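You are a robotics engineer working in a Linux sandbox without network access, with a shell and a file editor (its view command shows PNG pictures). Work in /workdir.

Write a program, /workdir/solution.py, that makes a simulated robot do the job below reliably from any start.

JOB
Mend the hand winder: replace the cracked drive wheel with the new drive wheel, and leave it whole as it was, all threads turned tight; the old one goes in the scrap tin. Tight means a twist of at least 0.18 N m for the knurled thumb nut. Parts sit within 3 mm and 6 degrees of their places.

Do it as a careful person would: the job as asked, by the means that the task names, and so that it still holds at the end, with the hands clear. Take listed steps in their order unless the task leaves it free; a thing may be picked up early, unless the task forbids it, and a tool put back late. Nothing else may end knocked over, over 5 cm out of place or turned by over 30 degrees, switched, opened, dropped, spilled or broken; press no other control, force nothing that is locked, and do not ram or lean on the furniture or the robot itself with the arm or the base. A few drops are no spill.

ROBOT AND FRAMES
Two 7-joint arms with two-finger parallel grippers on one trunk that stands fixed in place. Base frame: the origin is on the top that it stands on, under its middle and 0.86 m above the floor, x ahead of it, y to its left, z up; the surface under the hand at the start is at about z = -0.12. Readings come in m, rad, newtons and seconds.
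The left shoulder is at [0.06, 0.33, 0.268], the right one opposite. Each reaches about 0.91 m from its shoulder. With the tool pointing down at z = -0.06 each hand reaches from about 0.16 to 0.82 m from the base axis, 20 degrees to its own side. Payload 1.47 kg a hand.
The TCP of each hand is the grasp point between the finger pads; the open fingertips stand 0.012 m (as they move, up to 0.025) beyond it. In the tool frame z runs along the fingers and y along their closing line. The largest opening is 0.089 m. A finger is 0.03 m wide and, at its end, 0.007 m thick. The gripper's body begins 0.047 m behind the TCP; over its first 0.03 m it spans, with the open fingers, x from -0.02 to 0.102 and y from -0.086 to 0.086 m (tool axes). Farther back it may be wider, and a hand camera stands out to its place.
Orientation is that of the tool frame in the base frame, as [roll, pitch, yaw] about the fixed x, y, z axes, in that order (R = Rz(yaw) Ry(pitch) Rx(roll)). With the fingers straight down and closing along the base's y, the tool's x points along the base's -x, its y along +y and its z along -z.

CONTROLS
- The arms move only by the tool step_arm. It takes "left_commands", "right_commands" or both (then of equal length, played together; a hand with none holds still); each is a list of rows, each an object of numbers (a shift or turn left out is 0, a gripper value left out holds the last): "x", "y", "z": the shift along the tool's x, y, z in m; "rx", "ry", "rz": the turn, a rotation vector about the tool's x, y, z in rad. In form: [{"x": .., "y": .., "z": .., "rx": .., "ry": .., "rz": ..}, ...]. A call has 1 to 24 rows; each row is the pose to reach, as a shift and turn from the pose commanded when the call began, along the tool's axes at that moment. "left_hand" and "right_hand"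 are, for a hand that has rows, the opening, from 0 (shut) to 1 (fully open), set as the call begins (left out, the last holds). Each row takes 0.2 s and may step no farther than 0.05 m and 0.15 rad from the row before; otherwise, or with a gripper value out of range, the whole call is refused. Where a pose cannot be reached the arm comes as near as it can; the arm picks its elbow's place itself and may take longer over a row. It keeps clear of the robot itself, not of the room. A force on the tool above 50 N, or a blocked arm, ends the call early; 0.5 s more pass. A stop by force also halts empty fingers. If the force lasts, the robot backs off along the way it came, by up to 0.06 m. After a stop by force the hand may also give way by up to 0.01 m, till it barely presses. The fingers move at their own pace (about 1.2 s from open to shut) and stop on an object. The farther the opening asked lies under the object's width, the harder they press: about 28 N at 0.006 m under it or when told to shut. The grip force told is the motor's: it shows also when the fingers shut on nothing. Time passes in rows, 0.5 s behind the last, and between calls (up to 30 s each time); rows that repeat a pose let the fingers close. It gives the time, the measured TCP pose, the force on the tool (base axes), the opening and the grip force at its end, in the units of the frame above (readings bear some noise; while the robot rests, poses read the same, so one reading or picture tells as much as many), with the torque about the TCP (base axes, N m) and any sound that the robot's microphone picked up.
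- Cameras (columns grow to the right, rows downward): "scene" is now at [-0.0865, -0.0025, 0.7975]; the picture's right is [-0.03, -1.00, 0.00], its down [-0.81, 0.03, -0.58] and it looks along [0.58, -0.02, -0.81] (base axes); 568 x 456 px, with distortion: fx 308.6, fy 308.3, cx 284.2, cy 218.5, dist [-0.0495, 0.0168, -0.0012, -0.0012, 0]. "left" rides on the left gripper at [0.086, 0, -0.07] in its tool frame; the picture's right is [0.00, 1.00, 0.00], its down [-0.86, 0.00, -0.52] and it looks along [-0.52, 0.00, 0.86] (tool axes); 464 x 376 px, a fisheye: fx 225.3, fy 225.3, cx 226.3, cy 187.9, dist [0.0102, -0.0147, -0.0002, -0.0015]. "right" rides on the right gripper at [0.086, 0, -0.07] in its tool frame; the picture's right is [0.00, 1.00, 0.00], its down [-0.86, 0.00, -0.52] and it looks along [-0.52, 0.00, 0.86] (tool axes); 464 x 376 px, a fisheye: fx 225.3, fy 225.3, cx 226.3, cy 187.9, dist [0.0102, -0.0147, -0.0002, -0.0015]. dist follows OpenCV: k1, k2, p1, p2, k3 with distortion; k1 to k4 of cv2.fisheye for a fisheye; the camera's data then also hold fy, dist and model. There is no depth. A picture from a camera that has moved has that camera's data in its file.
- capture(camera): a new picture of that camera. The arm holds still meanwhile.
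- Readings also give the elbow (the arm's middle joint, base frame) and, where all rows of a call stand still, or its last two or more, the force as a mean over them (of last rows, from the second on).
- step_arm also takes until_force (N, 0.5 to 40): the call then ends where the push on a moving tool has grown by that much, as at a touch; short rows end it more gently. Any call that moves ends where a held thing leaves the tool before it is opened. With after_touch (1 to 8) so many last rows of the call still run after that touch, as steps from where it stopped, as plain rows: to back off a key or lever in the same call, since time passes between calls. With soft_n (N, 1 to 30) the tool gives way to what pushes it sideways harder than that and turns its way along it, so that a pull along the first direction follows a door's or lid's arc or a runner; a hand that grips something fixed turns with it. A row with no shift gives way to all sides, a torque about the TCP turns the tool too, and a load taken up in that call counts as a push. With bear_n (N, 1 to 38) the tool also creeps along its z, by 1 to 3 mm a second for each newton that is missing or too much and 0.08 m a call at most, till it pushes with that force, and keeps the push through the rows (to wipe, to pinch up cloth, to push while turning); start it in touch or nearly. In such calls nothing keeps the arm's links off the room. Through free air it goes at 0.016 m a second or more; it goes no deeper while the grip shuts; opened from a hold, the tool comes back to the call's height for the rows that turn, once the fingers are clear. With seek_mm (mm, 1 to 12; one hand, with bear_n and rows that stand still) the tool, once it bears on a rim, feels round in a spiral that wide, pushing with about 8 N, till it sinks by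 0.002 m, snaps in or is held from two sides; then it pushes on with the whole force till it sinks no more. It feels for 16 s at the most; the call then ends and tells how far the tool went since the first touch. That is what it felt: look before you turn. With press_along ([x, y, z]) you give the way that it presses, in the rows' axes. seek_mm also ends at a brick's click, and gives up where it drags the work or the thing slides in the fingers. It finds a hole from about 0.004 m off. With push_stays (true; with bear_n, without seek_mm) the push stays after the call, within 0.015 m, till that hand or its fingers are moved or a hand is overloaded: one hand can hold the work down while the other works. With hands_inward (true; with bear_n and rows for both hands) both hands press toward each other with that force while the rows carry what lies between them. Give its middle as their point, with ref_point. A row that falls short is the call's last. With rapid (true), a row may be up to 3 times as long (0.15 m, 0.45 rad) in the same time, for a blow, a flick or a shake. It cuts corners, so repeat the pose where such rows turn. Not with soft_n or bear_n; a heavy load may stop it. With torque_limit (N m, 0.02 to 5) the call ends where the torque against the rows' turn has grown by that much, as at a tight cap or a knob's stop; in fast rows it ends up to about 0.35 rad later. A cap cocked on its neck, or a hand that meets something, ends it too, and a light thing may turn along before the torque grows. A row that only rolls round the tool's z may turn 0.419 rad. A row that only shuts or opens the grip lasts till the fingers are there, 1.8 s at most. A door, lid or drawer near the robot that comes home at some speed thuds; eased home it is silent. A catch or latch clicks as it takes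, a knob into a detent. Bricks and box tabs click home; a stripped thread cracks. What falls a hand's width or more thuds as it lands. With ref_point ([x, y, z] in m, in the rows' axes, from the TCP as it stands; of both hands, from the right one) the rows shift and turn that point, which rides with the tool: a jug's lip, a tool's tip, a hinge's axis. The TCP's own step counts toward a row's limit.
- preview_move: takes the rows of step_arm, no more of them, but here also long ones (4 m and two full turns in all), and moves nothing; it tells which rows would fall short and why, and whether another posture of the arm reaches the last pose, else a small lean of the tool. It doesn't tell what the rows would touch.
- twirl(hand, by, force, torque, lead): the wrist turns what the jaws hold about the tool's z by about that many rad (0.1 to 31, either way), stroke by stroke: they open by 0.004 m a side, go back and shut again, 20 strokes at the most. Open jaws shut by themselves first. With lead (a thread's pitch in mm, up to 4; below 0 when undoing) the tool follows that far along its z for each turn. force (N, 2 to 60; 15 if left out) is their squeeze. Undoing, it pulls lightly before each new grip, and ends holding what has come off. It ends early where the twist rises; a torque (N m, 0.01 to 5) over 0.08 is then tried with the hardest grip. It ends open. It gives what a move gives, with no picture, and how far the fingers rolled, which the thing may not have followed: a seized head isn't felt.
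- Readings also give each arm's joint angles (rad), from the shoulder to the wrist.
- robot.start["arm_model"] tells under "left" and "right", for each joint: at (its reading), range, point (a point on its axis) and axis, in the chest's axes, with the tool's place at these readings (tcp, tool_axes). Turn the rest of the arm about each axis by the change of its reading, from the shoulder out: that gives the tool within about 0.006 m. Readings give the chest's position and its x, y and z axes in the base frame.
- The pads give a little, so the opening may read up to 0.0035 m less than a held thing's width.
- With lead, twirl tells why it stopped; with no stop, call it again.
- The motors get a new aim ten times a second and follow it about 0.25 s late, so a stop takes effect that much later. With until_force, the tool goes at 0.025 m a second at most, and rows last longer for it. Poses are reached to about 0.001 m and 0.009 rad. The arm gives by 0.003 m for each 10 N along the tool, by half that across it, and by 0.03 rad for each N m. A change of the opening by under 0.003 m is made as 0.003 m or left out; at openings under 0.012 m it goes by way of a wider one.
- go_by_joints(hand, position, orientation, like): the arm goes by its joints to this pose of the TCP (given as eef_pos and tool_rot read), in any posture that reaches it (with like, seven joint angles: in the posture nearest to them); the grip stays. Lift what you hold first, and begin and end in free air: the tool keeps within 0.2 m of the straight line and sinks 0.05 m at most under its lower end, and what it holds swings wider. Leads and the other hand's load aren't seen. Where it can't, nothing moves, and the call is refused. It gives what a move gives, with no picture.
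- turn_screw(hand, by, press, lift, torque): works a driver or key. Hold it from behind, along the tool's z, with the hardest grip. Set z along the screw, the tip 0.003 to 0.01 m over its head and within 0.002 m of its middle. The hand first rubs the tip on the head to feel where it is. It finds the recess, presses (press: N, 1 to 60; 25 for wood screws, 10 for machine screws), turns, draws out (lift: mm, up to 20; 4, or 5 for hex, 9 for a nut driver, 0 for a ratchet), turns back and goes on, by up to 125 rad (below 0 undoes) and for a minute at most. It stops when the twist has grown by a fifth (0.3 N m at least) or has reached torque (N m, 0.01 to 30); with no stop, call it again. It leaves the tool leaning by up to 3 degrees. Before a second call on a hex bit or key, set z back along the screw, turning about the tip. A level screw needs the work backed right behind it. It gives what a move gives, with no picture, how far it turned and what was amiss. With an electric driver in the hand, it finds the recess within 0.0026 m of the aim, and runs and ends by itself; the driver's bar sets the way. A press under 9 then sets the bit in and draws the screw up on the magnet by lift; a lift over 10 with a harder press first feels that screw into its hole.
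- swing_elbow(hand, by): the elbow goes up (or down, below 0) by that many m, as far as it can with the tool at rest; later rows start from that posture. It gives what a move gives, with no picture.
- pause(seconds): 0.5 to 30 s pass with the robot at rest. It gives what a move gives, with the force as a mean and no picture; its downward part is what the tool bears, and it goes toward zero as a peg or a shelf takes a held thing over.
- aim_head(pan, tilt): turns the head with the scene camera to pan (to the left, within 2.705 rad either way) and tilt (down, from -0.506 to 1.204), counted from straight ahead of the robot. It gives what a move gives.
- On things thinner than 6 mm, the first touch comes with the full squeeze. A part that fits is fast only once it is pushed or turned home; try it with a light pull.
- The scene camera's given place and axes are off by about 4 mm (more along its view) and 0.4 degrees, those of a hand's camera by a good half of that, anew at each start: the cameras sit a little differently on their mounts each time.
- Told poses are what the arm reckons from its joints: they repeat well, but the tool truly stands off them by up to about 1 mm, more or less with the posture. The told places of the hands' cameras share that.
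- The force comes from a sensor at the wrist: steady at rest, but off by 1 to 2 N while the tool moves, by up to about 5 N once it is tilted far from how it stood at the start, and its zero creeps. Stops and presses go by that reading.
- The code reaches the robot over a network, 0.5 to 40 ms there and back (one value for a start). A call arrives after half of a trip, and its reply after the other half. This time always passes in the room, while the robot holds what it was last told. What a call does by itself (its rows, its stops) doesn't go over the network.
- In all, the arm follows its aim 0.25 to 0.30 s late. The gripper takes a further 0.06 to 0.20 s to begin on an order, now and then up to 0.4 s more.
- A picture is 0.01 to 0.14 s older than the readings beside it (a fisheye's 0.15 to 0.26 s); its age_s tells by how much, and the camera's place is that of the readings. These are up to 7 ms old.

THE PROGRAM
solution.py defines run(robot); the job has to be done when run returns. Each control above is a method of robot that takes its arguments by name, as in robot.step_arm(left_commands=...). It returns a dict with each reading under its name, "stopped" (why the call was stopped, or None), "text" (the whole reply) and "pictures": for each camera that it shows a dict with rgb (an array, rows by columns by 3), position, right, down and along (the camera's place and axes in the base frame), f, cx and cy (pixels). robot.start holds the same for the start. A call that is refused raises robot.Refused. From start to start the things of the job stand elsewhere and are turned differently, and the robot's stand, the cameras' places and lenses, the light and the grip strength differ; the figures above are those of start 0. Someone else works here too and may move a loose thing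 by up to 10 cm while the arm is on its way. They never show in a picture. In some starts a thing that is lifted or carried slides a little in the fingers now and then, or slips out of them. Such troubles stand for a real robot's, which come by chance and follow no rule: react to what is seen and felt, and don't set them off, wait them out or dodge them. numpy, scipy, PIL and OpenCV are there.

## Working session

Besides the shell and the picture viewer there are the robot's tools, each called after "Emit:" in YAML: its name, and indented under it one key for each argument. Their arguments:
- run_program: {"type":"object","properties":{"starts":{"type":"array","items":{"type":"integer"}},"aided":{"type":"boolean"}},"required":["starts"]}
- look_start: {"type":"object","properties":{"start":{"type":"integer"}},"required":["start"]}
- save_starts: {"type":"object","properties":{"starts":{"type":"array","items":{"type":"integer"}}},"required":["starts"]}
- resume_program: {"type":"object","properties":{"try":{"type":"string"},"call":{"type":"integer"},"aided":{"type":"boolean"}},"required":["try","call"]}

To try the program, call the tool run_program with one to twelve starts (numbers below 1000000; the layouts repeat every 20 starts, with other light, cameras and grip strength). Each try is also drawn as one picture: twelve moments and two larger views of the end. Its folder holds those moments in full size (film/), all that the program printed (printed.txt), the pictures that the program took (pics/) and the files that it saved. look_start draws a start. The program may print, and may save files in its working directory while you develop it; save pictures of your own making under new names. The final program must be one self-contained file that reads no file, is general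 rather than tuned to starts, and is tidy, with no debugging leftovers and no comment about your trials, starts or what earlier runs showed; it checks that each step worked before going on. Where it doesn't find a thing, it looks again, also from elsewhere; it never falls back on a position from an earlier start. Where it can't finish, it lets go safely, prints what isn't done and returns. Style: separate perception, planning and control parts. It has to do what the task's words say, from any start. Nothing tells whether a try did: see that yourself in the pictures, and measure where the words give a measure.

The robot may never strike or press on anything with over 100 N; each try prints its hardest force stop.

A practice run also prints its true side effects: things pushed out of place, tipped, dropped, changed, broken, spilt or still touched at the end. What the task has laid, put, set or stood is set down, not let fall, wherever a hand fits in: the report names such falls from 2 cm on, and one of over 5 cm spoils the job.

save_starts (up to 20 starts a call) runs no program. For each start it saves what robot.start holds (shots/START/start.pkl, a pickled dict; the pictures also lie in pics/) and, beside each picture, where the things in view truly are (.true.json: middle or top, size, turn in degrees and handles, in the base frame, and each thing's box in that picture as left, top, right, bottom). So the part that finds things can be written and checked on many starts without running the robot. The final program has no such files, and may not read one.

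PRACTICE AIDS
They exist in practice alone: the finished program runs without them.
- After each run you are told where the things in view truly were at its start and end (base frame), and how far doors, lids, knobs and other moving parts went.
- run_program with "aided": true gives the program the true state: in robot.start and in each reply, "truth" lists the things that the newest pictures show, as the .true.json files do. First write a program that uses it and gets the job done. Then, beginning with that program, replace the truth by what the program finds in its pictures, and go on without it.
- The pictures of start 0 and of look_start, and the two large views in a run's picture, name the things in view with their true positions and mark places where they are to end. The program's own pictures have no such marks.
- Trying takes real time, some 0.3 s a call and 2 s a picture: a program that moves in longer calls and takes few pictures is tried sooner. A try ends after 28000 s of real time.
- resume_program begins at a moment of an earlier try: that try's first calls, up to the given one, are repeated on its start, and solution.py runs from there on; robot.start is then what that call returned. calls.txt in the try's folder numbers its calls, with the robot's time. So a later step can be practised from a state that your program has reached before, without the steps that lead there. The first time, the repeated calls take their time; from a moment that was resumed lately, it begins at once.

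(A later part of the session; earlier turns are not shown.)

```bash
cd /workdir && cat src/d_fit.py src/e_find.py src/f_bench.py
```

```text
@dataclass
class Body:
    """Rigidly joined solids at a pose, which a fit may change by about `slack`."""
    solids: list
    pose: np.ndarray
    slack: tuple = None    # shifts along and turns about its own axes; None if it only hides
    support: float = 0.0   # share of its outline that the last fit found in the pictures

    @property
    def top(self):
        return max(apply(self.pose, [*s.at, z])[2] for s in self.solids for z in (s.bottom, s.top))

    def beside(self, points):
        """How far each point lies outside the body's footprint."""
        local = apply(inverse(self.pose), points)
        return np.min([solid.beside(local) for solid in self.solids], axis=0)


def outline_seen(view, body, others):
    """A body's unhidden outline: points and normals in its frame, and the solid of each."""
    eye = apply(inverse(body.pose), view.eye)
    contours = [solid.contour(eye) for solid in body.solids]
    points, normals = (np.vstack(part) for part in zip(*contours))
    owner = np.repeat(np.arange(len(contours)), [len(c[0]) for c in contours])
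    sight = apply(body.pose, points + 0.0005 * normals) - view.eye
    distance = np.linalg.norm(sight, axis=1)
    seen = view.shows(view.project(view.eye + sight))
    for other in [body, *others, *view.fingers()]:
        eye, rays = apply(inverse(other.pose), view.eye), unit(sight) @ other.pose[:3, :3]
        for k, solid in enumerate(other.solids):
            own = (owner == k) & (other is body and not solid.holes)
            seen &= own | (solid.hit(eye, rays) > distance - 0.002)
    return points[seen], normals[seen], owner[seen]


def in_picture(view, pose, points, normals):
    """Outline points as pixels, with the direction across the outline in the picture."""
    pixels = view.project(apply(pose, points))
    return pixels, unit(view.project(apply(pose, points + 0.0002 * normals)) - pixels)


def nearest_edges(view, pixels, across, reach):
    """For each pixel the offset to the likeliest colour edge across it, and its clearness."""
    step = 0.5
    offsets = np.arange(-reach - 2, reach + 2.1, step)
    profile = view.sample(view.rgb, pixels[:, None] + offsets[:, None] * across[:, None])
    slope = np.linalg.norm(ndimage.gaussian_filter1d(profile, 1.2, axis=1, order=1), axis=2) / step
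    before, here, after = slope[:, :-2], slope[:, 1:-1], slope[:, 2:]
    peak = (here >= before) & (here > after) & (np.abs(offsets[1:-1]) <= reach)
    merit = peak * np.sqrt(here) * np.exp(-(offsets[1:-1] / reach) ** 2)
    best = np.arange(len(pixels)), merit.argmax(axis=1)
    between = 0.5 * (before - after)[best] / np.minimum((before - 2 * here + after)[best], -1e-6)
    clearness = peak[best] * np.clip((here[best] - 4) / 16, 0, 1)
    offset = offsets[1:-1][best[1]] + step * np.clip(between, -1, 1)
    # A bright side glows a little into a dark one.
    inner, outer = (view.sample(view.rgb, pixels + (offset + k)[:, None] * across).mean(axis=1)
                    for k in (-2, 2))
    return offset - 0.45 * (inner - outer) / (inner + outer + 20), clearness


def edge_offsets(view, body, others, reach):
    """Outline points in the base frame, how a shift of each shows, and where its edge lies."""
    points, normals, _ = outline_seen(view, body, others)
    pixels, across = in_picture(view, body.pose, points, normals)
    points = apply(body.pose, points)
    effect = np.stack([np.sum((view.project(points + 1e-5 * axis) - pixels) * across, axis=1) / 1e-5
                       for axis in np.eye(3)], axis=1)
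    return (points, effect, *nearest_edges(view, pixels, across, reach))


def effect_of_step(levers, effect, axes):
    """How points' edges move with a shift along and a turn about the axes of a pose."""
    return np.c_[effect @ axes[:3, :3], np.cross(levers, effect) @ axes[:3, :3]]


MOUNT_SLACK = np.array([0.002] * 3 + [0.004] * 3)


def fit(views, bodies, reaches=(5, 4, 3, 2, 2), mount=None):
    """Move the bodies till their outlines lie on the pictures' edges.

    With `mount` the error of the camera's mount is fitted too, in place.
    """
    free = [b for b in bodies if b.slack is not None]
    slack = np.maximum(np.concatenate([b.slack for b in free] + [MOUNT_SLACK]), 1e-7)
    change = np.concatenate([np.zeros(6 * len(free)), np.zeros(6) if mount is None else mount])
    for reach in reaches:
        rows, offsets, clearness, owner = [], [], [], []
        for view in views:
            for k, body in enumerate(free):
                points, effect, offset, clear = edge_offsets(
                    view, body, [b for b in bodies if b is not body], reach)
                row = np.zeros((len(points), len(slack)))
                row[:, 6 * k:6 * k + 6] = effect_of_step(points - body.pose[:3, 3], effect, body.pose)
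                if mount is not None:
                    row[:, -6:] = -effect_of_step(points - view.eye, effect, view.tool)
                for pile, more in zip((rows, offsets, clearness, owner),
                                      (row, offset, clear, np.full(len(points), k))):
                    pile.append(more)
        rows, offsets, clearness, owner = map(np.concatenate, (rows, offsets, clearness, owner))
        step = np.zeros(len(slack))
        for width in (reach, reach / 2, reach / 4):
            weight = 0.5 * clearness / (1 + ((offsets - rows @ step) / width) ** 2) ** 2
            step = np.linalg.solve((rows.T * weight) @ rows + np.diag(slack ** -2),
                                   (rows.T * weight) @ offsets - change / slack ** 2)
        change += step
        found = (clearness > 0.2) & (np.abs(offsets - rows @ step) < 1.0)
        for k, body in enumerate(free):
            body.pose = nudged(body.pose, step[6 * k:6 * k + 6], body.pose)
            body.support = found[owner == k].sum() / max(np.sum(owner == k), 15)
        if mount is not None:
            mount += step[-6:]
            for view in views:
                view.remount(mount)


def lattice(radius, spacing):
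    """Level shifts that cover a square about the origin."""
    steps = np.arange(-round(radius / spacing), round(radius / spacing) + 1) * spacing
    return np.array([(x, y, 0.0) for x in steps for y in steps])


def match(view, body, others, shifts):
    """For each level shift of the body, how well its edges and colours match (0 to 1)."""
    points, normals, owner = outline_seen(view, body, others)
    if len(points) < 20:
        return np.zeros(len(shifts))
    some = np.linspace(0, len(points) - 1, min(len(points), 70)).astype(int)
    points, owner = points[some], owner[some]
    _, across = in_picture(view, body.pose, points, normals[some])
    pixels = view.project(apply(body.pose, points) + shifts[:, None])
    last = np.array(view.rgb.shape[1::-1]) - 1
    (columns, rows), (inner_columns, inner_rows) = (
        np.moveaxis(np.clip(np.rint(p), 0, last).astype(int), -1, 0)
        for p in (pixels, pixels - (2.5 if view.fisheye else 1.5) * across))
    direction = np.rint(np.arctan2(across[:, 1], across[:, 0]) * 8 / np.pi).astype(int) % 8
    colour = np.empty(rows.shape)
    for k in set(owner):
        on = owner == k
        colour[:, on] = view.likeness[body.solids[k].colour][inner_rows[:, on], inner_columns[:, on]]
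    edge = view.edges[direction, rows, columns]
    return np.mean(view.shows(pixels) * (0.15 + 0.85 * colour) * (0.2 + 0.8 * edge), axis=1)


def search(view, solids, guesses, radius, others=(), likely=None):
    """The best match of the solids within `radius` of any guessed pose: (score, pose).

    `likely` weighs places, from 0 to 1.
    """
    best = 0.0, guesses[0]
    for guess in guesses:
        distance = np.linalg.norm(guess[:3, 3] - view.eye)
        cell = min(radius, 0.08 * distance)
        shifts = lattice(cell, 1.5 * distance / view.focal[0])
        for centre in lattice(radius - 0.01 * cell, 2 * cell):
            pose = shifted(guess, centre)
            weights = likely(pose[:3, 3] + shifts) if likely else 1.0
            if np.max(weights) > best[0]:
                scores = weights * match(view, Body(solids, pose), others, shifts)
                if scores.max() > best[0]:
                    best = scores.max(), shifted(pose, shifts[scores.argmax()])
    return best


def turned(pose, angles):
    """The pose turned in place about the vertical by each of the angles."""
    return [frame(pose[:3, 3], turn(UP * angle) @ pose[:3, :3]) for angle in angles]


def find_winder(view, solids):
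    """The whole winder anywhere within the arms' reach, found by its blue base."""
    count, labels = cv2.connectedComponents((view.likeness["blue"] > 0.5).astype(np.uint8))
    sizes = np.bincount(labels.ravel())
    found = []
    for label in [k for k in np.argsort(-sizes) if k > 0 and sizes[k] > 40][:12]:
        pixels = np.argwhere(labels == label)[:, ::-1]
        guesses = []
        for level in np.arange(-0.35, 0.25, 0.05):
            points = view.on_level(pixels, level + 0.01)
            way = np.linalg.svd(points - points.mean(axis=0), full_matrices=False)[2][0]
            if 0.12 < np.ptp(points @ way) < 0.28 and np.linalg.norm(points.mean(axis=0)) < 1.0:
                guess = upright(points.mean(axis=0) - 0.01 * UP, np.arctan2(way[1], way[0]))
                guesses += turned(guess, [k + side for k in (-0.12, 0, 0.12) for side in (0, np.pi)])
        if guesses:
            body = Body(solids, search(view, solids, guesses, 0.06)[1], (0.03, 0.03, 0.05, 0, 0, 0.2))
            fit([view], [body], (3, 3, 2, 2, 2))
            found.append((match(view, body, (), np.zeros((1, 3)))[0], body.pose))
    return max(found, key=lambda f: f[0], default=(0.0, None))


def circle(count):
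    return np.arange(count) * 2 * np.pi / count


STANDING = (0.004, 0.004, 0, 0, 0, 0.08)      # slack of a thing that stands on a known level
PLAY = (0.0007, 0.0007, 0, 0, 0, 0.005)       # slack of a part on its seat
LEANING = (0.004, 0.004, 0.003, 0.2, 0.2, 0)  # slack of a wheel that hangs over an edge
GRIPPED = (0.002, 0.002, 0, 0, 0, 0.03)       # slack of a part that the fingers have just shut on
SLIDING = (0.003, 0.003, 0.004, 0.02, 0.02, 0.1)


class Bench:
    """What is known of the things on the bench, kept up to date from pictures."""

    def __init__(self):
        self.parts = winder_parts()
        self.winder = self.board = self.tin = None

    @property
    def level(self):
        return self.winder[2, 3]

    def seated_parts(self):
        return [p for p in self.parts.values() if p.seated]

    def winder_solids(self):
        return BASE + [s for p in self.seated_parts() for s in p.on_seat()]

    def loose_bodies(self, but=None):
        bodies = [Body(p.solids, p.pose) for p in self.parts.values()
                  if p is not but and not p.seated and p.pose is not None]
        return bodies + ([] if self.tin is None or but is TIN else [Body(TIN, self.tin)])

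    def bodies(self, but=None):
        """All that is known to stand on the bench or to be held, but for one thing."""
        return [Body(BASE, self.winder), *self.loose_bodies(but),
                *[Body(p.solids, p.pose) for p in self.seated_parts() if p is not but]]

    def move_winder(self, pose):
        self.winder = pose
        for part in self.seated_parts():
            part.pose = pose @ part.seat

    def off_board(self, points):
        """How far each point lies outside the board's edge; below 0 inside it."""
        return np.max(np.abs(apply(inverse(self.board), points)[..., :2]) - BOARD_HALF, axis=-1)

    def spot_winder(self, view):
        """Find the winder roughly, from afar."""
        score, pose = find_winder(view, self.winder_solids())
        if score > 0.45:
            self.move_winder(pose)
        return score > 0.45

    def range_winder(self, view):
        """Find the winder's place and height with a hand's camera."""
        solids = self.winder_solids()
        guesses = [guess for z in np.arange(-0.06, 0.061, 0.02)
                   for guess in turned(shifted(self.winder, z * UP), (-0.05, 0, 0.05))]
        body = Body(solids, search(view, solids, guesses, 0.05)[1], (0.01, 0.01, 0.02, 0, 0, 0.1))
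        fit([view], [body])
        if body.support > 0.6:
            self.move_winder(body.pose)
        return body.support > 0.6

    def calibrate(self, views):
        """The error of a hand camera's mount, from views of the winder all round; or None."""
        if not self.see_winder(views[0]):
            return None
        mount, body = np.zeros(6), Body(self.winder_solids(), self.winder, STANDING)
        fit(views, [body], (8, 6, 5, 4, 3, 2, 2), mount)
        self.move_winder(body.pose)
        return mount if body.support > 0.65 else None

    def see_winder(self, view):
        """Update the winder and the parts on it; False if the picture doesn't show it."""
        solids, others = self.winder_solids(), self.loose_bodies()
        for angles, radius in (((-0.04, 0, 0.04), 0.008), (circle(60), 0.12)):
            score, pose = search(view, solids, turned(self.winder, angles), radius, others)
            whole = Body(solids, pose, STANDING)
            fit([view], [whole, *others])
            if whole.support > 0.55 and score > 0.3:
                base = Body(BASE, whole.pose, PLAY)
                seated = [Body(p.solids, whole.pose @ p.seat, PLAY) for p in self.seated_parts()]
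                fit([view], [base, *seated, *others], (2, 2))
                self.winder = base.pose
                for part, body in zip(self.seated_parts(), seated):
                    part.pose = body.pose
                return True
        return False

    def height_over_seat(self, view, part):
        """How far a part stands above its seat; None if it isn't seen about there."""
        others, seat = self.bodies(part), self.winder @ part.seat
        guesses = [shifted(seat, z * UP) for z in np.arange(0, part.rim + 0.002, 0.002)]
        score, pose = search(view, part.solids, guesses, 0.001, others)
        body = Body(part.solids, pose, (0.0005, 0.0005, 0.003, 0, 0, 0.05))
        fit([view], [body, *others], (3, 2, 2))
        return body.pose[2, 3] - seat[2, 3] if body.support > 0.45 and score > 0.3 else None

    def vacant(self, others):
        """A test for places on or near the board that none of the other things takes up."""
        def test(points):
            clear = np.min([body.beside(points) for body in others], axis=0) > 0.008
            return clear & (self.off_board(points) < 0.1)
        return test

    def see_layout(self, view):
        """Find the board, the tin and the new wheel in a head picture of the known winder."""
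        solids = self.winder_solids()
        winder = Body(solids, search(view, solids, [self.winder], 0.03)[1], STANDING)
        fit([view], [winder], (2, 2, 2))
        view.pose = shifted(view.pose, self.winder[:3, 3] - winder.pose[:3, 3])
        board = Body(BOARD, search(view, BOARD, turned(self.winder, circle(120)[:60]), 0.07)[1],
                     (0.02, 0.02, 0, 0, 0, 0.05))
        fit([view], [board], (4, 3, 2, 2))
        if board.support < 0.45:
            return False
        self.board = board.pose
        return self.spot_tin(view) & self.spot_part(view, self.parts["new"])

    def spot_tin(self, view):
        others = self.bodies(TIN)
        score, pose = search(view, TIN, turned(self.board, circle(36)[:9]), 0.4, others,
                             lambda points: self.vacant(others)(points) & (self.off_board(points) < 0))
        if score > 0.6:
            self.tin = pose
        return score > 0.6

    def see_tin(self, view):
        others = self.bodies(TIN)
        for angles, radius in (((-0.1, 0, 0.1), 0.015), (circle(48)[:12], 0.13)):
            score, pose = search(view, TIN, turned(self.tin, angles), radius, others,
                                 self.vacant([Body(BASE, self.winder)]))
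            body = Body(TIN, pose, STANDING)
            fit([view], [body, *others])
            if score > 0.55 and body.support > 0.65:
                self.tin = body.pose
                return True
        return False

    def stances(self, part, pose):
        """The ways in which a part may stand upright on the board at a pose's place."""
        standing = upright([*pose[:2, 3], self.level], yaw_of(pose))
        return turned(standing, circle(60)[:30] - np.pi / 2) if part.solids is PLATE else [standing]

    def spot_part(self, view, part):
        """Find a loose part roughly, anywhere about the board, in a picture from afar."""
        others = self.bodies(part)
        centre = self.board if part.pose is None else frame(self.board[:3, 3], part.pose[:3, :3])

        def likely(points):
            return self.vacant(others)(points) * (1 - 0.5 * ramp(self.off_board(points), 0.025, 0.05))

        score, pose = search(view, part.solids, self.stances(part, centre), 0.42, others, likely)
        if score > 0.35:
            part.pose = pose
        return score > 0.35

    def see_part(self, view, part):
        """Update a loose part's pose; False if the picture doesn't show it."""
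        others = self.bodies(part)
        for guesses, radius in (([part.pose], 0.015), (self.stances(part, part.pose), 0.13)):
            score, pose = search(view, part.solids, guesses, radius, others, self.vacant(others))
            if part.solids is CRANK:
                score, pose = search(view, CRANK, turned(pose, circle(36)), 0.003, others)
            elif part.slim and self.off_board(pose[:3, 3]) > -0.008:
                score, pose = search(view, part.solids, self.edge_stances(pose), 0.02, others)
            body = Body(part.solids, pose, LEANING if lean_of(pose) > 0.1 else STANDING)
            fit([view], [body, *others])
            if score > 0.3 and body.support > 0.5:
                part.pose = body.pose
                return True
        return False

    def edge_stances(self, pose):
        """How a part may stand about the board's edge: on the board, leaning, or on the table."""
        place, off = pose[:3, 3], self.off_board(pose[:3, 3])
        outward = unit(np.array([self.off_board(place + 0.001 * axis) - off for axis in np.eye(3)]))
        stances = [(0, 0)] * int(off < 0.01) + [(BOARD_THICK, 0)] * int(off > 0.012)
        stances += [(0.002, lean) for lean in (0.22, 0.33, 0.44) if off < 0.035]
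        return [frame([*place[:2], self.level - drop], turn(np.cross(UP, outward) * lean))
                for drop, lean in stances]

    def see_held(self, view, part, in_hand, slack):
        """A held part's pose in the tool's frame, starting from a guess; None if it isn't seen."""
        body = Body(part.solids, view.tool @ in_hand, slack)
        fit([view], [body], (6, 5, 4, 3, 2, 2))
        return inverse(view.tool) @ body.pose if body.support > 0.4 else None

    def see_grip(self, view, part):
        """Note how a part that still stands at its known height sits between the fingers."""
        in_hand = self.see_held(view, part, part.in_hand, GRIPPED)
        part.in_hand = part.in_hand if in_hand is None else in_hand
        part.looks = self.see_held(view, part, part.in_hand, SLIDING)

    def see_slide(self, view, part):
        """Follow a held part that has slid in the fingers since the last picture of it."""
        if part.looks is not None:
            looks = self.see_held(view, part, part.looks, SLIDING)
            if looks is None:
                return False
            change = looks @ inverse(part.looks)
            if np.abs(apply(looks, part.corners) - apply(part.looks, part.corners)).max() > 0.0009:
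                part.in_hand, part.looks = change @ part.in_hand, looks
        return True
```

```bash
cd /workdir && cat src/g_plan.py src/h_arm.py
```

```text
# ======================================================================================
# Planning
# ======================================================================================

FINGERS_DOWN = np.diag([1.0, -1.0, -1.0])
WRIST = 0.247          # from the TCP back to the wrist
ROOM_A_SIDE = 0.010    # between an open finger and the part


def hand_down(position, yaw, pitch=0.0):
    """A tool pose with its camera toward `yaw`; `pitch` lifts the camera's side."""
    return frame(position, turn(UP * yaw) @ FINGERS_DOWN @ turn([0, pitch, 0]))


def wrist_from(shoulder, tool):
    return tool[:3, 3] - WRIST * tool[:3, 2] - shoulder


def bearing(shoulder, tool):
    out = wrist_from(shoulder, tool)
    return np.arctan2(out[1], out[0])


def roll_at(shoulder, tool):
    """How far the hand's camera is turned from straight away from the shoulder."""
    return wrap(yaw_of(tool) - bearing(shoulder, tool))


def strain(shoulder, tool):
    """How awkward a tool pose is for the arm; infinite if it is out of reach."""
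    out = wrist_from(shoulder, tool)
    distance, roll = np.linalg.norm(out[:2]), abs(roll_at(shoulder, tool))
    stretch = np.hypot(distance - 0.076, out[2])
    if stretch > 0.635 or distance < 0.19 or roll > 2.6:
        return np.inf
    lean = np.arccos(np.clip(-tool[2, 2], -1, 1))
    return (4 * ramp(stretch, 0.56, 0.635) ** 2 + 4 * ramp(distance, 0.3, 0.19) ** 2
            + 0.6 * (roll / 2.6) ** 4 + 3 * lean)


def hand_underside(gap):
    """Points on the faces of the hand that look down, in the tool's frame."""
    boxes = [(s.at, s.half, s.top - 0.001) for s in finger_solids(gap)]
    boxes.append(((0.041, 0), (0.061, 0.086), -0.047))
    return np.array([(at[0] + x, at[1] + y, z) for at, half, z in boxes
                     for x in np.linspace(-half[0], half[0], int(half[0] / 0.006) + 2)
                     for y in np.linspace(-half[1], half[1], int(half[1] / 0.006) + 2)])


def crowding(bench, obstacles, hand):
    """How near points of a hand come to things or to what stands beyond the board."""
    nearest = 1.0
    for body in obstacles:
        if np.linalg.norm(hand.mean(axis=0) - body.pose[:3, 3]) < 0.3:
            local = apply(inverse(body.pose), hand)
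            for solid in body.solids:
                above = np.maximum(local[:, 2] - solid.top, 0)
                nearest = min(nearest, np.hypot(solid.beside(local), 4 * above).min())
    if nearest < 0.003:
        return np.inf
    return 5 * ramp(nearest, 0.015, 0) ** 2 + 15 * max(bench.off_board(hand).max(), 0)


def grips(part):
    """Tool poses, in the part's frame, in which the fingers can take it."""
    reach = fingertip(part.width) - 0.01
    for yaw in circle(2 if part.solids is PLATE else 24):
        for pitch in (0, 0.2, 0.4, 0.6) if part.slim else (0,):
            pads = hand_down((0, 0, part.tips + 0.01), yaw, pitch)
            yield shifted(pads, -reach * pads[:3, 2])


def hand_cost(bench, shoulder, part, tool, obstacles):
    cost = strain(shoulder, tool)
    if np.isfinite(cost):
        cost += crowding(bench, obstacles, apply(tool, hand_underside(part.width + 2 * ROOM_A_SIDE)))
    return cost


def seat_poses(bench, part, shoulder=None):
    """The poses in which a part may go on; a held nut goes on with the wrist wound back."""
    seat = bench.winder @ part.seat
    poses = [seat] if part.keeps_turn else turned(seat, circle(24))
    if part.solids is NUT and shoulder is not None:
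        return [pose for pose in poses if 2.0 < roll_at(shoulder, pose @ inverse(part.in_hand)) < 2.6]
    return poses


def tin_poses(bench):
    return turned(shifted(bench.tin, TIN_FLOOR * UP), circle(24))


def best_pose(bench, shoulder, part, grip, poses):
    """Of several poses for a held part, the easiest for the hand: (cost, pose)."""
    obstacles = [b for b in bench.bodies(part) if not (b.solids is TIN and part.solids is OLD_WHEEL)]
    costs = [hand_cost(bench, shoulder, part, pose @ grip, obstacles)
             + 0.1 * abs(np.sin(yaw_of(pose @ grip) - yaw_of(bench.winder))) for pose in poses]
    return min(costs), poses[int(np.argmin(costs))]


def best_grip(bench, shoulder, part, targets=()):
    """The easiest grip that suits a part where it is and at one of its targets: (cost, grip)."""
    options = sorted(((best_pose(bench, shoulder, part, grip, [part.pose])[0], k, grip)
                      for k, grip in enumerate(grips(part))), key=lambda option: option[:2])
    best = np.inf, None
    for cost, _, grip in options:
        if cost < best[0]:
            cost += best_pose(bench, shoulder, part, grip, targets)[0] if targets else 0
            best = (cost, grip) if cost < best[0] else best
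    return best


def free_spot(bench, shoulder, part, grip, reserved=()):
    """A pose on the board at which a part held in this grip can be set down; or None."""
    obstacles = bench.bodies(part) + list(reserved)
    places = apply(bench.board, lattice(BOARD_HALF[0], 0.02))
    places = places[bench.off_board(places) < -0.03]
    places[:, 2] = bench.level
    options = []
    for k, angle in enumerate(circle(4)):
        axes = upright((0, 0, 0), yaw_of(bench.winder) + angle)
        points = apply(axes, part.corners[::2]) + places[:, None]
        room = np.min([body.beside(points) for body in obstacles], axis=(0, 2))
        inside = -bench.off_board(points).max(axis=1)
        for place, a, b in zip(places, room, inside):
            if a > 0.02 and b > 0.012:
                pose = shifted(axes, place)
                cost = (4 * ramp(a, 0.055, 0.02) ** 2 + ramp(b, 0.04, 0.012) + 0.2 * (k > 0)
                        + 2 * apart(pose, bench.winder))
                options.append((cost + strain(shoulder, pose @ grip), cost, pose))
    best = np.inf, None
    for least, cost, pose in sorted(options, key=lambda option: option[0]):
        if least < best[0]:
            cost += hand_cost(bench, shoulder, part, pose @ grip, obstacles)
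            best = (cost, pose) if cost < best[0] else best
    return best[1]


def parking_spot(bench, shoulder, part):
    """A free spot for a held part that leaves room for the long plate, while that is still on."""
    plate, reserved = bench.parts["plate"], []
    if plate.seated and not bench.parts["new"].seated:
        grip = min(grips(plate), key=lambda grip: strain(shoulder, plate.pose @ grip))
        reserved = [free_spot(bench, shoulder, plate, grip)]
    return free_spot(bench, shoulder, part, inverse(part.in_hand),
                     [Body(PLATE, pose) for pose in reserved if pose is not None])


def insertion_trials(part):
    """Shifts and turns off the seen place of a seat, in the order in which they are tried."""
    trials = [np.zeros(6)]
    for radius, angles in ((0.0012, circle(4)), (0.002, circle(4) + np.pi / 4)):
        trials += [np.array([np.cos(a), np.sin(a), 0, 0, 0, 0]) * radius for a in angles]
    if part.solids is PLATE:
        trials[3:3] = [np.array([0, 0, 0, 0, 0, yaw]) for yaw in (0.012, -0.012)]
    return trials


def safe_height(bench, tool, held=None):
    """The TCP's height at which the hand, and what it holds, passes over all things."""
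    below = fingertip(0) + 0.016 * np.hypot(*tool[:2, 2])
    if held is not None:
        foot = apply(tool @ held.in_hand, held.corners)[:, 2].min()
        below = max(below, tool[2, 3] - foot)
    return max(body.top for body in bench.bodies(held)) + 0.012 + below


def turning_place(bench, start, end):
    """A place between two poses at which the hand can swing round over the board."""
    middle = apply(inverse(bench.board), (start[:3, 3] + end[:3, 3]) / 2)
    middle[:2] = np.clip(middle[:2], 0.12 - BOARD_HALF, BOARD_HALF - 0.12)
    return apply(bench.board, middle)


def carried_to(shoulder, tool, place):
    """The tool's pose at another place, with the wrist rolled and bent as before."""
    moved = frame(place, tool[:3, :3])
    return turned(moved, [bearing(shoulder, moved) - bearing(shoulder, tool)])[0]


def straight(start, end, step, swing):
    """Rows from one pose to another; `swing` tells which way round the vertical they turn."""
    rest = rotvec(start[:3, :3].T @ turn(-swing * UP) @ end[:3, :3])
    shift = end[:3, 3] - start[:3, 3]
    count = int(max(np.linalg.norm(shift) / step, (abs(swing) + np.linalg.norm(rest)) / 0.14)) + 1
    return [frame(start[:3, 3] + shift * t, turn(swing * t * UP) @ start[:3, :3] @ turn(rest * t))
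            for t in np.arange(1, count + 1) / count]


# ======================================================================================
# Control
# ======================================================================================

FULL_GAP = 0.0888
FULL_ROLL = 2.95       # how far the wrist rolls either way


class Arm:
    """One arm with its gripper and its camera."""

    def __init__(self, robot, readings, side):
        self.robot, self.readings, self.side = robot, readings, side
        model = robot.start["arm_model"][side]
        self.shoulder = np.add(model["point"][1], robot.start["chest position"])
        self.roll_sign = np.sign(model["axis"][6][2])
        self.mount = None    # the error of the camera's mount, once it is known
        self.held = None

    def reading(self, name):
        return np.array(self.readings[f"{self.side}_{name}"])

    @property
    def pose(self):
        return frame(self.reading("eef_pos"), Rotation.from_euler("xyz", self.reading("tool_rot")).as_matrix())

    @property
    def gap(self):
        return self.reading("finger_gap")

    @property
    def roll(self):
        return self.roll_sign * self.reading("joint angles")[6]

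    def step(self, rows, gap=None, **options):
        """Play rows of shifts and turns; True if they ended at the force or twist asked."""
        options[f"{self.side}_commands"] = [dict(zip(("x", "y", "z", "rx", "ry", "rz"), map(float, row)))
                                            for row in rows]
        if gap is not None:
            options[f"{self.side}_hand"] = float(min(gap / FULL_GAP, 1))
        self.readings.update(self.robot.step_arm(**options))
        part, stopped = self.held, self.readings["stopped"]
        if part:
            part.pose = self.pose @ part.in_hand
            if self.gap < part.width - 0.006:
                self.held = None
                raise Trouble(f"the {part.name} slipped out of the fingers")
        if stopped and "asked" not in stopped:
            raise Trouble(stopped)
        return bool(stopped)

    def move(self, goal, step=0.04, gap=None, **options):
        """Go straight to a pose, swinging the way round that the wrist allows."""
        start = self.pose
        swing = (roll_at(self.shoulder, goal) - self.roll
                 + wrap(bearing(self.shoulder, goal) - bearing(self.shoulder, start)))
        swing += wrap(yaw_of(goal) - yaw_of(start) - swing)
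        poses = straight(start, goal, step, swing)
        for first in range(0, len(poses), 24):
            rows = [inverse(self.pose) @ pose for pose in poses[first:first + 24]]
            if self.step([[*row[:3, 3], *rotvec(row[:3, :3])] for row in rows], gap, **options):
                return True
        return False

    def feel(self, goal, force=5):
        """Go gently to a pose; True if something stops the hand on the way."""
        distance = np.linalg.norm(goal[:3, 3] - self.pose[:3, 3])
        return self.move(goal, max(distance / 20, 0.002), until_force=force)

    def spin(self, angle, rise=0.0, **options):
        """Roll the hand anticlockwise as seen from above, rising as it goes."""
        count = int(abs(angle) / 0.41) + 1
        return self.step(np.outer(np.arange(1, count + 1) / count, (0, 0, -rise, 0, 0, -angle)), **options)

    def open(self, gap):
        self.held = None
        self.step([np.zeros(6)], gap)

    def shut_on(self, part):
        self.step([np.zeros(6)], 0)
        if abs(self.gap - part.width) > 0.004:
            raise Trouble(f"the fingers did not close on the {part.name}")

    def twist(self, count=1):
        """The torque with which a nut resists being tightened, as a mean of some readings."""
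        torques = [self.reading("wrist_torque")[2]]
        for _ in range(count - 1):
            self.readings.update(self.robot.pause(seconds=0.5))
            torques.append(self.reading("wrist_torque")[2])
        return np.mean(torques)

    def raise_elbow(self):
        """Bring the elbow back up if it has swung to one side, where it would hang low."""
        out = unit(np.cross(UP, wrist_from(self.shoulder, self.pose)))
        if abs((self.reading("elbow") - self.shoulder) @ out) > 0.08:
            self.readings.update(self.robot.swing_elbow(hand=self.side, by=0.2))

    def look(self):
        self.step([np.zeros(6)])
        view = View(self.robot.capture(camera=self.side)["pictures"][self.side], self.pose, self.gap)
        return view if self.mount is None else view.remount(self.mount)
```

```bash
cd /workdir && cat src/i_job.py src/y_debug.py build.sh
```

```text
# ======================================================================================
# The job
# ======================================================================================

CRUISE = 0.36          # above the board; clears the leaflet that stands beside it
LEAD = 0.001 / (2 * np.pi)    # how far a nut rises for each rad that it is undone
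ON_THREAD = 0.006      # how far above its seat a nut comes off its thread
TIGHT = 0.25           # the twist aimed at, with a margin over the 0.18 N m asked


def at_height(pose, z, way=UP):
    return shifted(pose, way * (z - pose[2, 3]) / way[2])


class Job:
    def __init__(self, robot):
        self.robot, self.bench = robot, Bench()
        readings = dict(robot.start)
        self.arms = [Arm(robot, readings, side) for side in ("left", "right")]
        self.arm = None    # the one at work; the other rests aside
        self.cruise = max(arm.pose[2, 3] for arm in self.arms) + 0.1

    def steps(self):
        core, crank, nut_a, nut_b, plate, old, new = self.bench.parts.values()
        return [("find the winder and the things beside it", self.survey, None),
                *[(f"take off the {p.name}", self.take_off, p) for p in (core, crank, nut_a, nut_b, plate)],
                (f"put the {old.name} in the scrap tin", self.scrap, old),
                *[(f"put on the {p.name}", self.put_on, p) for p in (new, plate, nut_a, nut_b, crank, core)]]

    # ---- getting about

    def rest(self, arm):
        """Lift an arm and draw it aside, out of the head's view of the board."""
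        if arm is self.arm and self.bench.board is not None:
            place = turning_place(self.bench, arm.pose, frame(arm.shoulder))
            self.go_over(hand_down(place, bearing(arm.shoulder, hand_down(place, 0))))
        arm.move(at_height(arm.pose, self.cruise), gap=FULL_GAP)
        aside = arm.shoulder + [0.3, 0.15 * np.sign(arm.shoulder[1]), 0]
        arm.move(at_height(hand_down(aside, 0), self.cruise))
        arm.raise_elbow()
        self.arm = None

    def use(self, arm):
        """Bring an arm in over the board, and the other one out of its way."""
        if arm is not self.arm:
            if self.arm:
                self.rest(self.arm)
            place = turning_place(self.bench, arm.pose, arm.pose)
            tool = hand_down(place, bearing(arm.shoulder, hand_down(place, 0)))
            arm.move(at_height(tool, self.cruise))
            self.arm = arm
            arm.raise_elbow()
            self.go_over(tool)
        if arm.mount is None:
            self.calibrate()

    def go_over(self, tool, way=UP, gap=None):
        """Bring the hand, passing over all things, to where it can come down to a pose."""
        arm = self.arm
        height = max(safe_height(self.bench, pose, arm.held) for pose in (arm.pose, tool))
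        goal = at_height(tool, height, way)
        if arm.pose[2, 3] < height - 0.003:
            arm.move(at_height(arm.pose, height))
        if abs(roll_at(arm.shoulder, goal) - arm.roll) > 0.6:
            place = [*turning_place(self.bench, arm.pose, goal)[:2], height]
            for pose in (arm.pose, goal):
                arm.move(carried_to(arm.shoulder, pose, place))
        arm.move(goal, gap=gap)
        arm.raise_elbow()

    def choose_arm(self, part, targets=()):
        """Bring in the arm that takes a part best; gives that arm's grip."""
        options = [(best_grip(self.bench, arm.shoulder, part, targets), arm) for arm in self.arms]
        (_, grip), arm = min(options, key=lambda option: option[0][0] + 0.6 * (option[1] is not self.arm))
        if grip is None:
            raise Trouble(f"no hand can reach the {part.name}")
        self.use(arm)
        return grip

    # ---- looking

    def head_view(self, at=None):
        if at is not None:
            way = at - self.robot.start["pictures"]["scene"]["position"]
            self.robot.aim_head(pan=float(np.arctan2(way[1], way[0])),
                                tilt=float(min(np.arctan2(-way[2], np.hypot(*way[:2])), 1.2)))
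        return View(self.robot.capture(camera="scene")["pictures"]["scene"])

    def survey(self, _):
        bench = self.bench
        for arm in self.arms:
            self.rest(arm)
        if not any(bench.spot_winder(self.head_view(np.array([x, y, 0])))
                   for x, y in ((0.45, 0), (0.4, 0.35), (0.4, -0.35), (0.75, 0))):
            raise Trouble("the winder is not in sight")
        overview = self.head_view(bench.winder[:3, 3])
        self.cruise = bench.level + CRUISE
        arm = self.arm = min(self.arms, key=lambda arm: apart(frame(arm.shoulder), bench.winder))
        self.touch_winder()
        if not bench.see_layout(overview):
            raise Trouble("the board, the tin or the new wheel is not in sight")
        self.use(arm)

    def touch_winder(self):
        """Find the winder from near by, and its exact height by a touch on the core."""
        arm, bench = self.arm, self.bench
        core = bench.parts["core"]
        yaw = min(yaw_of(bench.winder) + circle(2),
                  key=lambda yaw: strain(arm.shoulder, hand_down(bench.winder[:3, 3], yaw)))
        arm.move(at_height(hand_down(bench.winder[:3, 3], yaw), self.cruise))
        arm.raise_elbow()
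        for height in (0.25, 0.18):
            arm.move(hand_down(bench.winder[:3, 3] + height * UP, yaw))
            if not bench.range_winder(arm.look()):
                raise Trouble("the hand's camera does not show the winder")
        touch = hand_down(core.pose[:3, 3] + (core.corners[:, 2].max() + fingertip(0)) * UP, yaw)
        arm.move(shifted(touch, 0.03 * UP))
        arm.step([np.zeros(6)], 0)
        if not arm.feel(shifted(touch, -0.015 * UP), 2.5):
            raise Trouble("the winder is not where it was seen")
        bench.move_winder(shifted(bench.winder, (arm.pose[2, 3] - touch[2, 3]) * UP))
        self.cruise = bench.level + CRUISE
        arm.move(shifted(arm.pose, 0.02 * UP))

    def calibrate(self):
        """Measure how the camera sits on the hand, by looking at the winder from all sides."""
        arm = self.arm
        place = turning_place(self.bench, self.bench.winder, self.bench.winder)
        out = (place - arm.shoulder) * [1, 1, 0]
        place -= unit(out) * max(np.linalg.norm(out) - 0.66, 0)
        self.go_over(hand_down(place, np.arctan2(out[1], out[0])), gap=FULL_GAP)
        views = []
        for roll in (-2.4, -0.8, 0.8, 2.4):
            arm.spin(roll - arm.roll)
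            views.append(arm.look())
        arm.spin(-arm.roll)
        arm.mount = self.bench.calibrate(views)
        if arm.mount is None:
            raise Trouble("the hand's camera does not show the winder")

    def find(self, part):
        """Look at a part that the hand stands over."""
        bench, view = self.bench, self.arm.look()
        if part.seated and bench.see_winder(view):
            return
        if not part.seated and bench.see_part(view, part):
            return
        self.rest(self.arm)
        view = self.head_view(bench.board[:3, 3])
        bench.spot_part(view, part)
        raise Trouble(f"the {part.name} is not where it was")

    # ---- handling

    def take(self, part, targets=()):
        """Grip a part where it is and lift it clear."""
        for _ in range(4):
            grip = self.choose_arm(part, targets)
            expected = part.pose
            self.go_over(expected @ grip, expected[:3, 2], part.width + 2 * ROOM_A_SIDE)
            self.find(part)
            if np.abs(apply(part.pose, part.corners) - apply(expected, part.corners)).max() < 0.012:
                break
        else:
            raise Trouble(f"the {part.name} does not stay in one place")
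        arm, axis = self.arm, part.pose[:3, 2]
        tool = part.pose @ grip
        arm.move(at_height(tool, arm.pose[2, 3], axis))
        if arm.feel(shifted(tool, 0.006 * axis)) or arm.feel(tool):
            raise Trouble(f"the fingers met something on their way to the {part.name}")
        arm.shut_on(part)
        part.in_hand = inverse(arm.pose) @ part.pose
        part.in_hand[1, 3] = 0
        if part.seated and part.solids is NUT:
            self.unscrew(part)
        self.bench.see_grip(arm.look(), part)
        arm.held, part.seated = part, False
        if arm.feel(shifted(arm.pose, (part.rim + 0.003) * axis), 15):
            raise Trouble(f"the {part.name} does not come free")

    def check_grip(self, view):
        part = self.arm.held
        if not self.bench.see_slide(view, part):
            raise Trouble(f"the {part.name} has shifted in the fingers")

    def let_go(self):
        arm, part = self.arm, self.arm.held
        arm.open(part.width + 2 * ROOM_A_SIDE)
        arm.move(at_height(arm.pose, safe_height(self.bench, arm.pose)))

    def set_down(self, pose):
        """Lower the held part, which is right above a pose, till it stands there."""
        arm, part = self.arm, self.arm.held
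        tool = pose @ inverse(part.in_hand)
        touched = arm.feel(shifted(tool, 0.005 * UP)) or arm.feel(shifted(tool, -0.006 * UP), 3)
        if not touched or part.pose[2, 3] > pose[2, 3] + 0.004:
            raise Trouble(f"the {part.name} did not come to stand where it should")
        part.pose = at_height(part.pose, pose[2, 3])
        self.let_go()

    def park(self):
        """Stand the held part on a free place of the board."""
        arm, bench, part = self.arm, self.bench, self.arm.held
        spot = parking_spot(bench, arm.shoulder, part)
        if spot is None:
            raise Trouble(f"there is no room for the {part.name}")
        self.go_over(spot @ inverse(part.in_hand))
        self.check_grip(arm.look())
        self.set_down(spot)
        self.find(part)

    def take_off(self, part):
        if part.seated:
            self.take(part)
            self.park()

    def peek(self, targets, see):
        """Hold the part beside its target so that both show; gives the target as seen."""
        arm, part = self.arm, self.arm.held
        aside = frame((0, 0.045, 0) if part.solids is PLATE else (-0.04, 0, 0))
        for _ in range(4):
            poses = targets()
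            cost, expected = best_pose(self.bench, arm.shoulder, part, inverse(part.in_hand), poses)
            if not np.isfinite(cost):
                raise Trouble(f"the hand cannot bring the {part.name} to its place")
            self.go_over(expected @ inverse(part.in_hand) @ aside)
            view = arm.look()
            self.check_grip(view)
            if not see(view):
                raise Trouble(f"the place of the {part.name} is not in sight")
            target = min(targets(), key=lambda pose: abs(wrap(yaw_of(pose) - yaw_of(expected))))
            if apart(target, expected) < 0.012 and abs(wrap(yaw_of(target) - yaw_of(expected))) < 0.15:
                self.go_over(target @ inverse(part.in_hand))
                return target
        raise Trouble(f"the place of the {part.name} keeps moving")

    def scrap(self, part):
        bench = self.bench
        self.take(part, tin_poses(bench))
        self.set_down(self.peek(lambda: tin_poses(bench), bench.see_tin))

    def put_on(self, part):
        bench = self.bench
        self.take(part, seat_poses(bench, part))
        seat = self.peek(lambda: seat_poses(bench, part, self.arm.shoulder), bench.see_winder)
        self.insert(part, seat)
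        part.seat = inverse(bench.winder) @ seat
        part.seated = True
        if part.solids is NUT:
            self.screw_on(part)
        self.arm.held = part
        self.let_go()
        view = self.arm.look()
        height = bench.height_over_seat(view, part) if bench.see_winder(view) else None
        if height is None or height > 0.0025:
            raise Trouble(f"the {part.name} is not seen to sit on its place")

    def insert(self, part, seat):
        """Lower a held part over its shaft or studs, feeling round if it meets their tops."""
        arm = self.arm
        nut = part.solids is NUT
        home = ON_THREAD + 0.0015 if nut else 0.0025
        for miss in insertion_trials(part):
            tool = nudged(seat, miss, seat) @ inverse(part.in_hand)
            for over in (0.008, 0.0045, 0.0015):
                arm.feel(shifted(tool, (part.rim + over) * UP))
            arm.feel(shifted(tool, -0.005 * UP), 3 if nut else 9)
            if part.pose[2, 3] - seat[2, 3] < home:
                return
            arm.feel(shifted(tool, (part.rim + 0.008) * UP), 15)
            self.check_grip(arm.look())
        raise Trouble(f"the {part.name} does not go on")

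    # ---- the thumb nuts

    def regrip(self, nut, roll, height):
        """Let go of a nut on its stud, roll the wrist back and take the nut again."""
        arm = self.arm
        arm.open(nut.width + 0.008)
        arm.spin(roll - arm.roll, self.bench.level + nut.seat[2, 3] + height - (arm.pose @ nut.in_hand)[2, 3])
        arm.shut_on(nut)

    def unscrew(self, nut):
        arm = self.arm
        height = nut.pose[2, 3] - self.bench.level - nut.seat[2, 3]
        for _ in range(12):
            stroke = FULL_ROLL - arm.roll
            arm.spin(stroke, LEAD * stroke)
            height = min(height + LEAD * stroke, ON_THREAD)
            if height > ON_THREAD - 0.0003 and not arm.move(shifted(arm.pose, 0.004 * UP), 0.001, until_force=3):
                arm.feel(shifted(arm.pose, 0.004 * UP))
                arm.spin(-arm.roll)
                return
            self.regrip(nut, -FULL_ROLL, height)
        raise Trouble(f"the {nut.name} does not come off")

    def screw_on(self, nut):
        arm = self.arm
        height, slow = ON_THREAD, 0
        arm.step([(0, 0, 0.001, 0, 0, 0)])
        for _ in range(50):
            if arm.roll < 0.15 - FULL_ROLL:
                self.regrip(nut, FULL_ROLL, height)
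            before = arm.roll
            if slow:
                arm.spin(-0.07)
                if arm.twist() > TIGHT - 0.05 and arm.twist(5) > TIGHT:
                    return
                slow = 5 if arm.twist() > 0.08 else slow - 1
            elif arm.spin(-FULL_ROLL - before, LEAD * (-FULL_ROLL - before), torque_limit=0.08):
                slow = 5
            height = max(height - LEAD * (before - arm.roll), 0)
        raise Trouble(f"the {nut.name} does not get tight")

    # ---- when something has gone wrong

    def recover(self):
        """Get the hand free and clear, with nothing in it."""
        arm = self.arm
        if arm is None:
            return
        if arm.held and not arm.held.seated:
            self.park()
        else:
            arm.open(min(arm.gap + 0.015, FULL_GAP))
            arm.move(at_height(arm.pose, max(arm.pose[2, 3], safe_height(self.bench, arm.pose))))


def run(robot):
    job = Job(robot)
    steps = job.steps()
    failures = 0
    while steps and failures < 4:
        what, action, part = steps[0]
        try:
            if failures:
                job.recover()
            action(part)
            steps, failures = steps[1:], 0
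        except (Trouble, robot.Refused) as trouble:
            print(f"Trouble as I tried to {what}: {trouble}")
            failures += 1
    try:
        if steps:
            job.recover()
        if job.arm:
            job.rest(job.arm)
    except (Trouble, robot.Refused) as trouble:
        print(f"The hand could not be cleared: {trouble}")
    print("Not done: " + "; ".join(step[0] for step in steps) if steps else "The winder is mended.")


# ---- dev only
import pickle as _pk, time as _time, traceback as _tb
_LOG = []; _F = open('steps.txt', 'w'); _S = {'n': 0, 't': 0, 'truth': {}}
def _p(*a):
    print(f"[{_S['n']} {_S['t']:.0f}s]", *a); print('##', *a, file=_F, flush=True)
def _mm(v): return np.round(np.asarray(v) * 1e3, 1).tolist()
class _Proxy:
    def __init__(s, r): s._r = r; s.start = r.start; s.Refused = r.Refused
    def __getattr__(s, name):
        f = getattr(s._r, name)
        def g(**kw):
            r = f(**kw); _S['n'] += 1; _S['t'] = r.get('time', _S['t'])
            h = 'left' if 'left_commands' in kw else 'right' if 'right_commands' in kw else kw.get('hand', _S.get('h', 'left')); _S['h'] = h
            if name == 'capture':
                _S['truth'] = {}
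                for t in r.get('truth', []):
                    if 'centre' in t and 'size' in t: _S['truth'].setdefault(t['name'], []).append(t)
                c = kw['camera']; R = _S.get('last', {})
                e = dict(name=f"{_S['n']}", cam=c, pic=r['pictures'][c], truth=r.get('truth'), time=_S['t'], where=[x.name for x in _tb.extract_stack()[-5:-1]])
                if c != 'scene': e.update(p=np.array(R[c + '_eef_pos']), R=Rotation.from_euler('xyz', R[c + '_tool_rot']).as_matrix(), gap=R[c + '_finger_gap'])
                j = _S.get('job')
                if j:
                    b = j.bench; e['bench'] = dict(winder=b.winder, board=b.board, tin=b.tin, parts={k: {a: getattr(p, a) for a in ('seat', 'seated', 'pose', 'in_hand', 'looks')} for k, p in b.parts.items()}, mount={a.side: a.mount for a in j.arms}, held=[k for k, p in b.parts.items() if j.arm and p is j.arm.held])
                _LOG.append(e); print(_S['n'], 'capture', c, e['where'], file=_F)
                return r
            _S['last'] = r
            rows = kw.get(h + '_commands', [])
            ex = ' | '.join(l for l in r['text'].split('\n') if not l.startswith(('time', 'left_', 'right_', 'chest', 'head pan', 'left joints allow', 'right joints allow')))
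            o = {k: (round(v, 3) if isinstance(v, float) else v) for k, v in kw.items() if 'commands' not in k}
            print(_S['n'], f"{r['time']:.1f}", name, h[0], len(rows), [round(v, 4) for v in rows[-1].values()] if rows else '', o, '->', r[h + '_eef_pos'], r[h + '_tool_rot'], 'q7', r[h + '_joint angles'][6], 'el', r[h + '_elbow'], 'F', r[h + '_contact_force'], 'T', r[h + '_wrist_torque'], 'gap', r[h + '_finger_gap'], ex.replace('the force on the tool changed by as much as was asked', 'TOUCH').replace("the commanded pose now lies on the row's line", ''), file=_F, flush=True)
            if ex and 'asked' not in ex and name == 'step_arm': _p('TEXT', ex[:200])
            return r
        return g
_TN = {'winding core': ('winding core', 0.031), 'hand crank': ('hand crank', 0.019), 'bridge plate': ('bridge plate', 0.004), 'cracked drive wheel': ('cracked drive wheel', 0.026), 'new drive wheel': ('drive wheel', 0.026)}
def _err(part, pose):
    n, h = _TN.get(part.name, ('knurled thumb nut', 0.008)); ts = _S['truth'].get(n)
    if not ts or pose is None: return ''
    c = apply(pose, [0, 0, h]); t = min(ts, key=lambda t: np.linalg.norm(c - t['centre']))
    return f"err {_mm(c - t['centre'])} yaw {np.degrees(yaw_of(pose)):.1f}/{t['yaw']} tilt {np.degrees(lean_of(pose)):.0f}/{t['tilt']}"
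def _hook(cls, name, after):
    f = getattr(cls, name)
    def g(s, *a, **k):
        t = _time.process_time(); r = f(s, *a, **k); x = after(s, r, *a)
        if x is not None: print('##', name, x, f'cpu {_time.process_time() - t:.1f}', file=_F, flush=True)
        return r
    setattr(cls, name, g)
def _werr(b):
    t = _S['truth'].get('winder base')
    return f"{_mm(b.winder[:3, 3])} {np.degrees(yaw_of(b.winder)):.2f} " + (f"err {_mm(b.winder[:2, 3] - t[0]['centre'][:2])} {t[0]['yaw']}" if t else '')
_hook(Bench, 'see_winder', lambda b, r, v: (r, _werr(b)))
_hook(Bench, 'range_winder', lambda b, r, v: (r, _werr(b)))
_hook(Bench, 'calibrate', lambda b, r, v: (None if r is None else _mm(r), _werr(b)))
_hook(Bench, 'see_layout', lambda b, r, v: (r, [None if x is None else _mm(x[:2, 3]) for x in (b.board, b.tin, b.parts['new'].pose)]))
_hook(Bench, 'see_tin', lambda b, r, v: (r, _mm(b.tin[:2, 3])))
_hook(Bench, 'see_part', lambda b, r, v, p: (r, p.name, _mm(p.pose[:3, 3]), _err(p, p.pose)))
_hook(Bench, 'height_over_seat', lambda b, r, v, p: (p.name, None if r is None else _mm(r)))
_hook(Bench, 'see_held', lambda b, r, v, p, g, sl: (p.name, None if r is None else (_mm((r - g)[:3, 3]), _mm(rotvec(r[:3, :3] @ g[:3, :3].T))), _err(p, None if r is None else v.tool @ r)))
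_hook(Bench, 'see_slide', lambda b, r, v, p: (r, p.name, _err(p, v.tool @ p.in_hand)))
_hook(Arm, 'twist', lambda a, r, *n: round(r, 3) if n else None)
_init = Job.__init__
def _i(s, r): _init(s, r); _S['job'] = s
Job.__init__ = _i
for _n in ('take_off', 'scrap', 'put_on', 'insert', 'recover'):
    def _w(f, n):
        def g(s, *a):
            x = (n, a[0].name if a else '')
            _p(*x) if n == 'recover' else print('##', *x, file=_F)
            return f(s, *a)
        return g
    setattr(Job, _n, _w(getattr(Job, _n), _n))
_tinit = Trouble.__init__
def _ti(s, m): _tinit(s, m); _p('TROUBLE', m[:80])
Trouble.__init__ = _ti
_run = run
def run(robot):
    try: _run(_Proxy(robot))
    finally:
        _p('end'); _pk.dump(_LOG, open('log.pkl', 'wb')); _F.close()
#!/bin/bash
cd /workdir
if [ "$1" = final ]; then cat src/[a-x]_*.py > solution.py; else cat src/[a-y]_*.py > solution.py; fi
python -m pyflakes solution.py 2>/dev/null | head; python -c "import ast;ast.parse(open('solution.py').read())"; wc -l solution.py
```

```bash
cd /workdir && ls runs runs/014 runs/014/* | head -80; cat show.py sh2.py
```

```text
runs:
002_start2
003_start2
004_start2
005_start2
006_start2
007_start2
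008_start2
009_start2
010_start2
011_start2
012_start0
012_start13
012_start3
012_start6
013_start0
013_start13
013_start14
013_start6
014_start0
014_start13
014_start14
014_start6
015_start0
015_start6
import sys,re
run=sys.argv[1]; a,b=int(sys.argv[2]),int(sys.argv[3]); full=len(sys.argv)>4; n=0
for l in open(f'/workdir/runs/{run}/steps.txt'):
    m=re.match(r'(\d+) ',l)
    if m: n=int(m.group(1))
    if a<=n<=b:
        if not full: l=re.sub(r"el \[[^]]*\] ","",l)
        l=l.replace('step_arm ','').replace("'until_force'",'uf').replace("'torque_limit'",'tl').replace("'right_hand'",'g').replace("'left_hand'",'g').replace('0.0,','0,').replace('-0,','0,').replace(', ',',').replace(' {} ',' ').replace('; the commanded pose is now the measured one','').replace('stopped in row','row')
        l=re.sub(r' \((left|right) hand\)','',l); l=re.sub(r'(?<![\d])0\.(\d)',r'.\1',l)
        print(l.rstrip()[:230])
import sys,re
run=sys.argv[1]; a,b=int(sys.argv[2]),int(sys.argv[3]); n=0; out=[]
for l in open(f'/workdir/runs/{run}/steps.txt'):
    m=re.match(r'(\d+) ',l)
    if m: n=int(m.group(1))
    if a<=n<=b:
        q=re.match(r"(\d+) \S+ (\w+) \w (\d+) (\[.*?\])? (\{.*\}) -> (\[.*?\]) (\[.*?\]) q7 (\S+) el (\[.*?\]) F (\[.*?\]) T (\[.*?\]) gap (\S+)(.*)",l)
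        if not q: out.append('\n'+l.strip()[:150]+'\n'); continue
        T=eval(q[11]); F=eval(q[10]); p=eval(q[6])
        if q[2]=='pause': out.append(f"p{T[2]:.2f}"); continue
        if q[2]!='step_arm': out.append(q[2]); continue
        r=eval(q[4])
        if 'hand' in q[5] and not any(r): out.append('open' if float(q[12])>0.03 else 'shut'); continue
        if abs(r[5]-0.07)<1e-3: out.append(f"s{T[2]:.2f}"); continue
        out.append(f"<{n} rz{r[5]:.1f} dz{r[2]*1e3:.1f} z{p[2]*1e3:.1f} q{float(q[8]):.1f} Fz{F[2]} T{T[2]}{' STOP' if 'asked' in q[13] or 'TOUCH' in q[13] else ''}>")
print(' '.join(out))ls: cannot access 'runs/014': No such file or directory
ls: cannot access 'runs/014/*': No such file or directory
```

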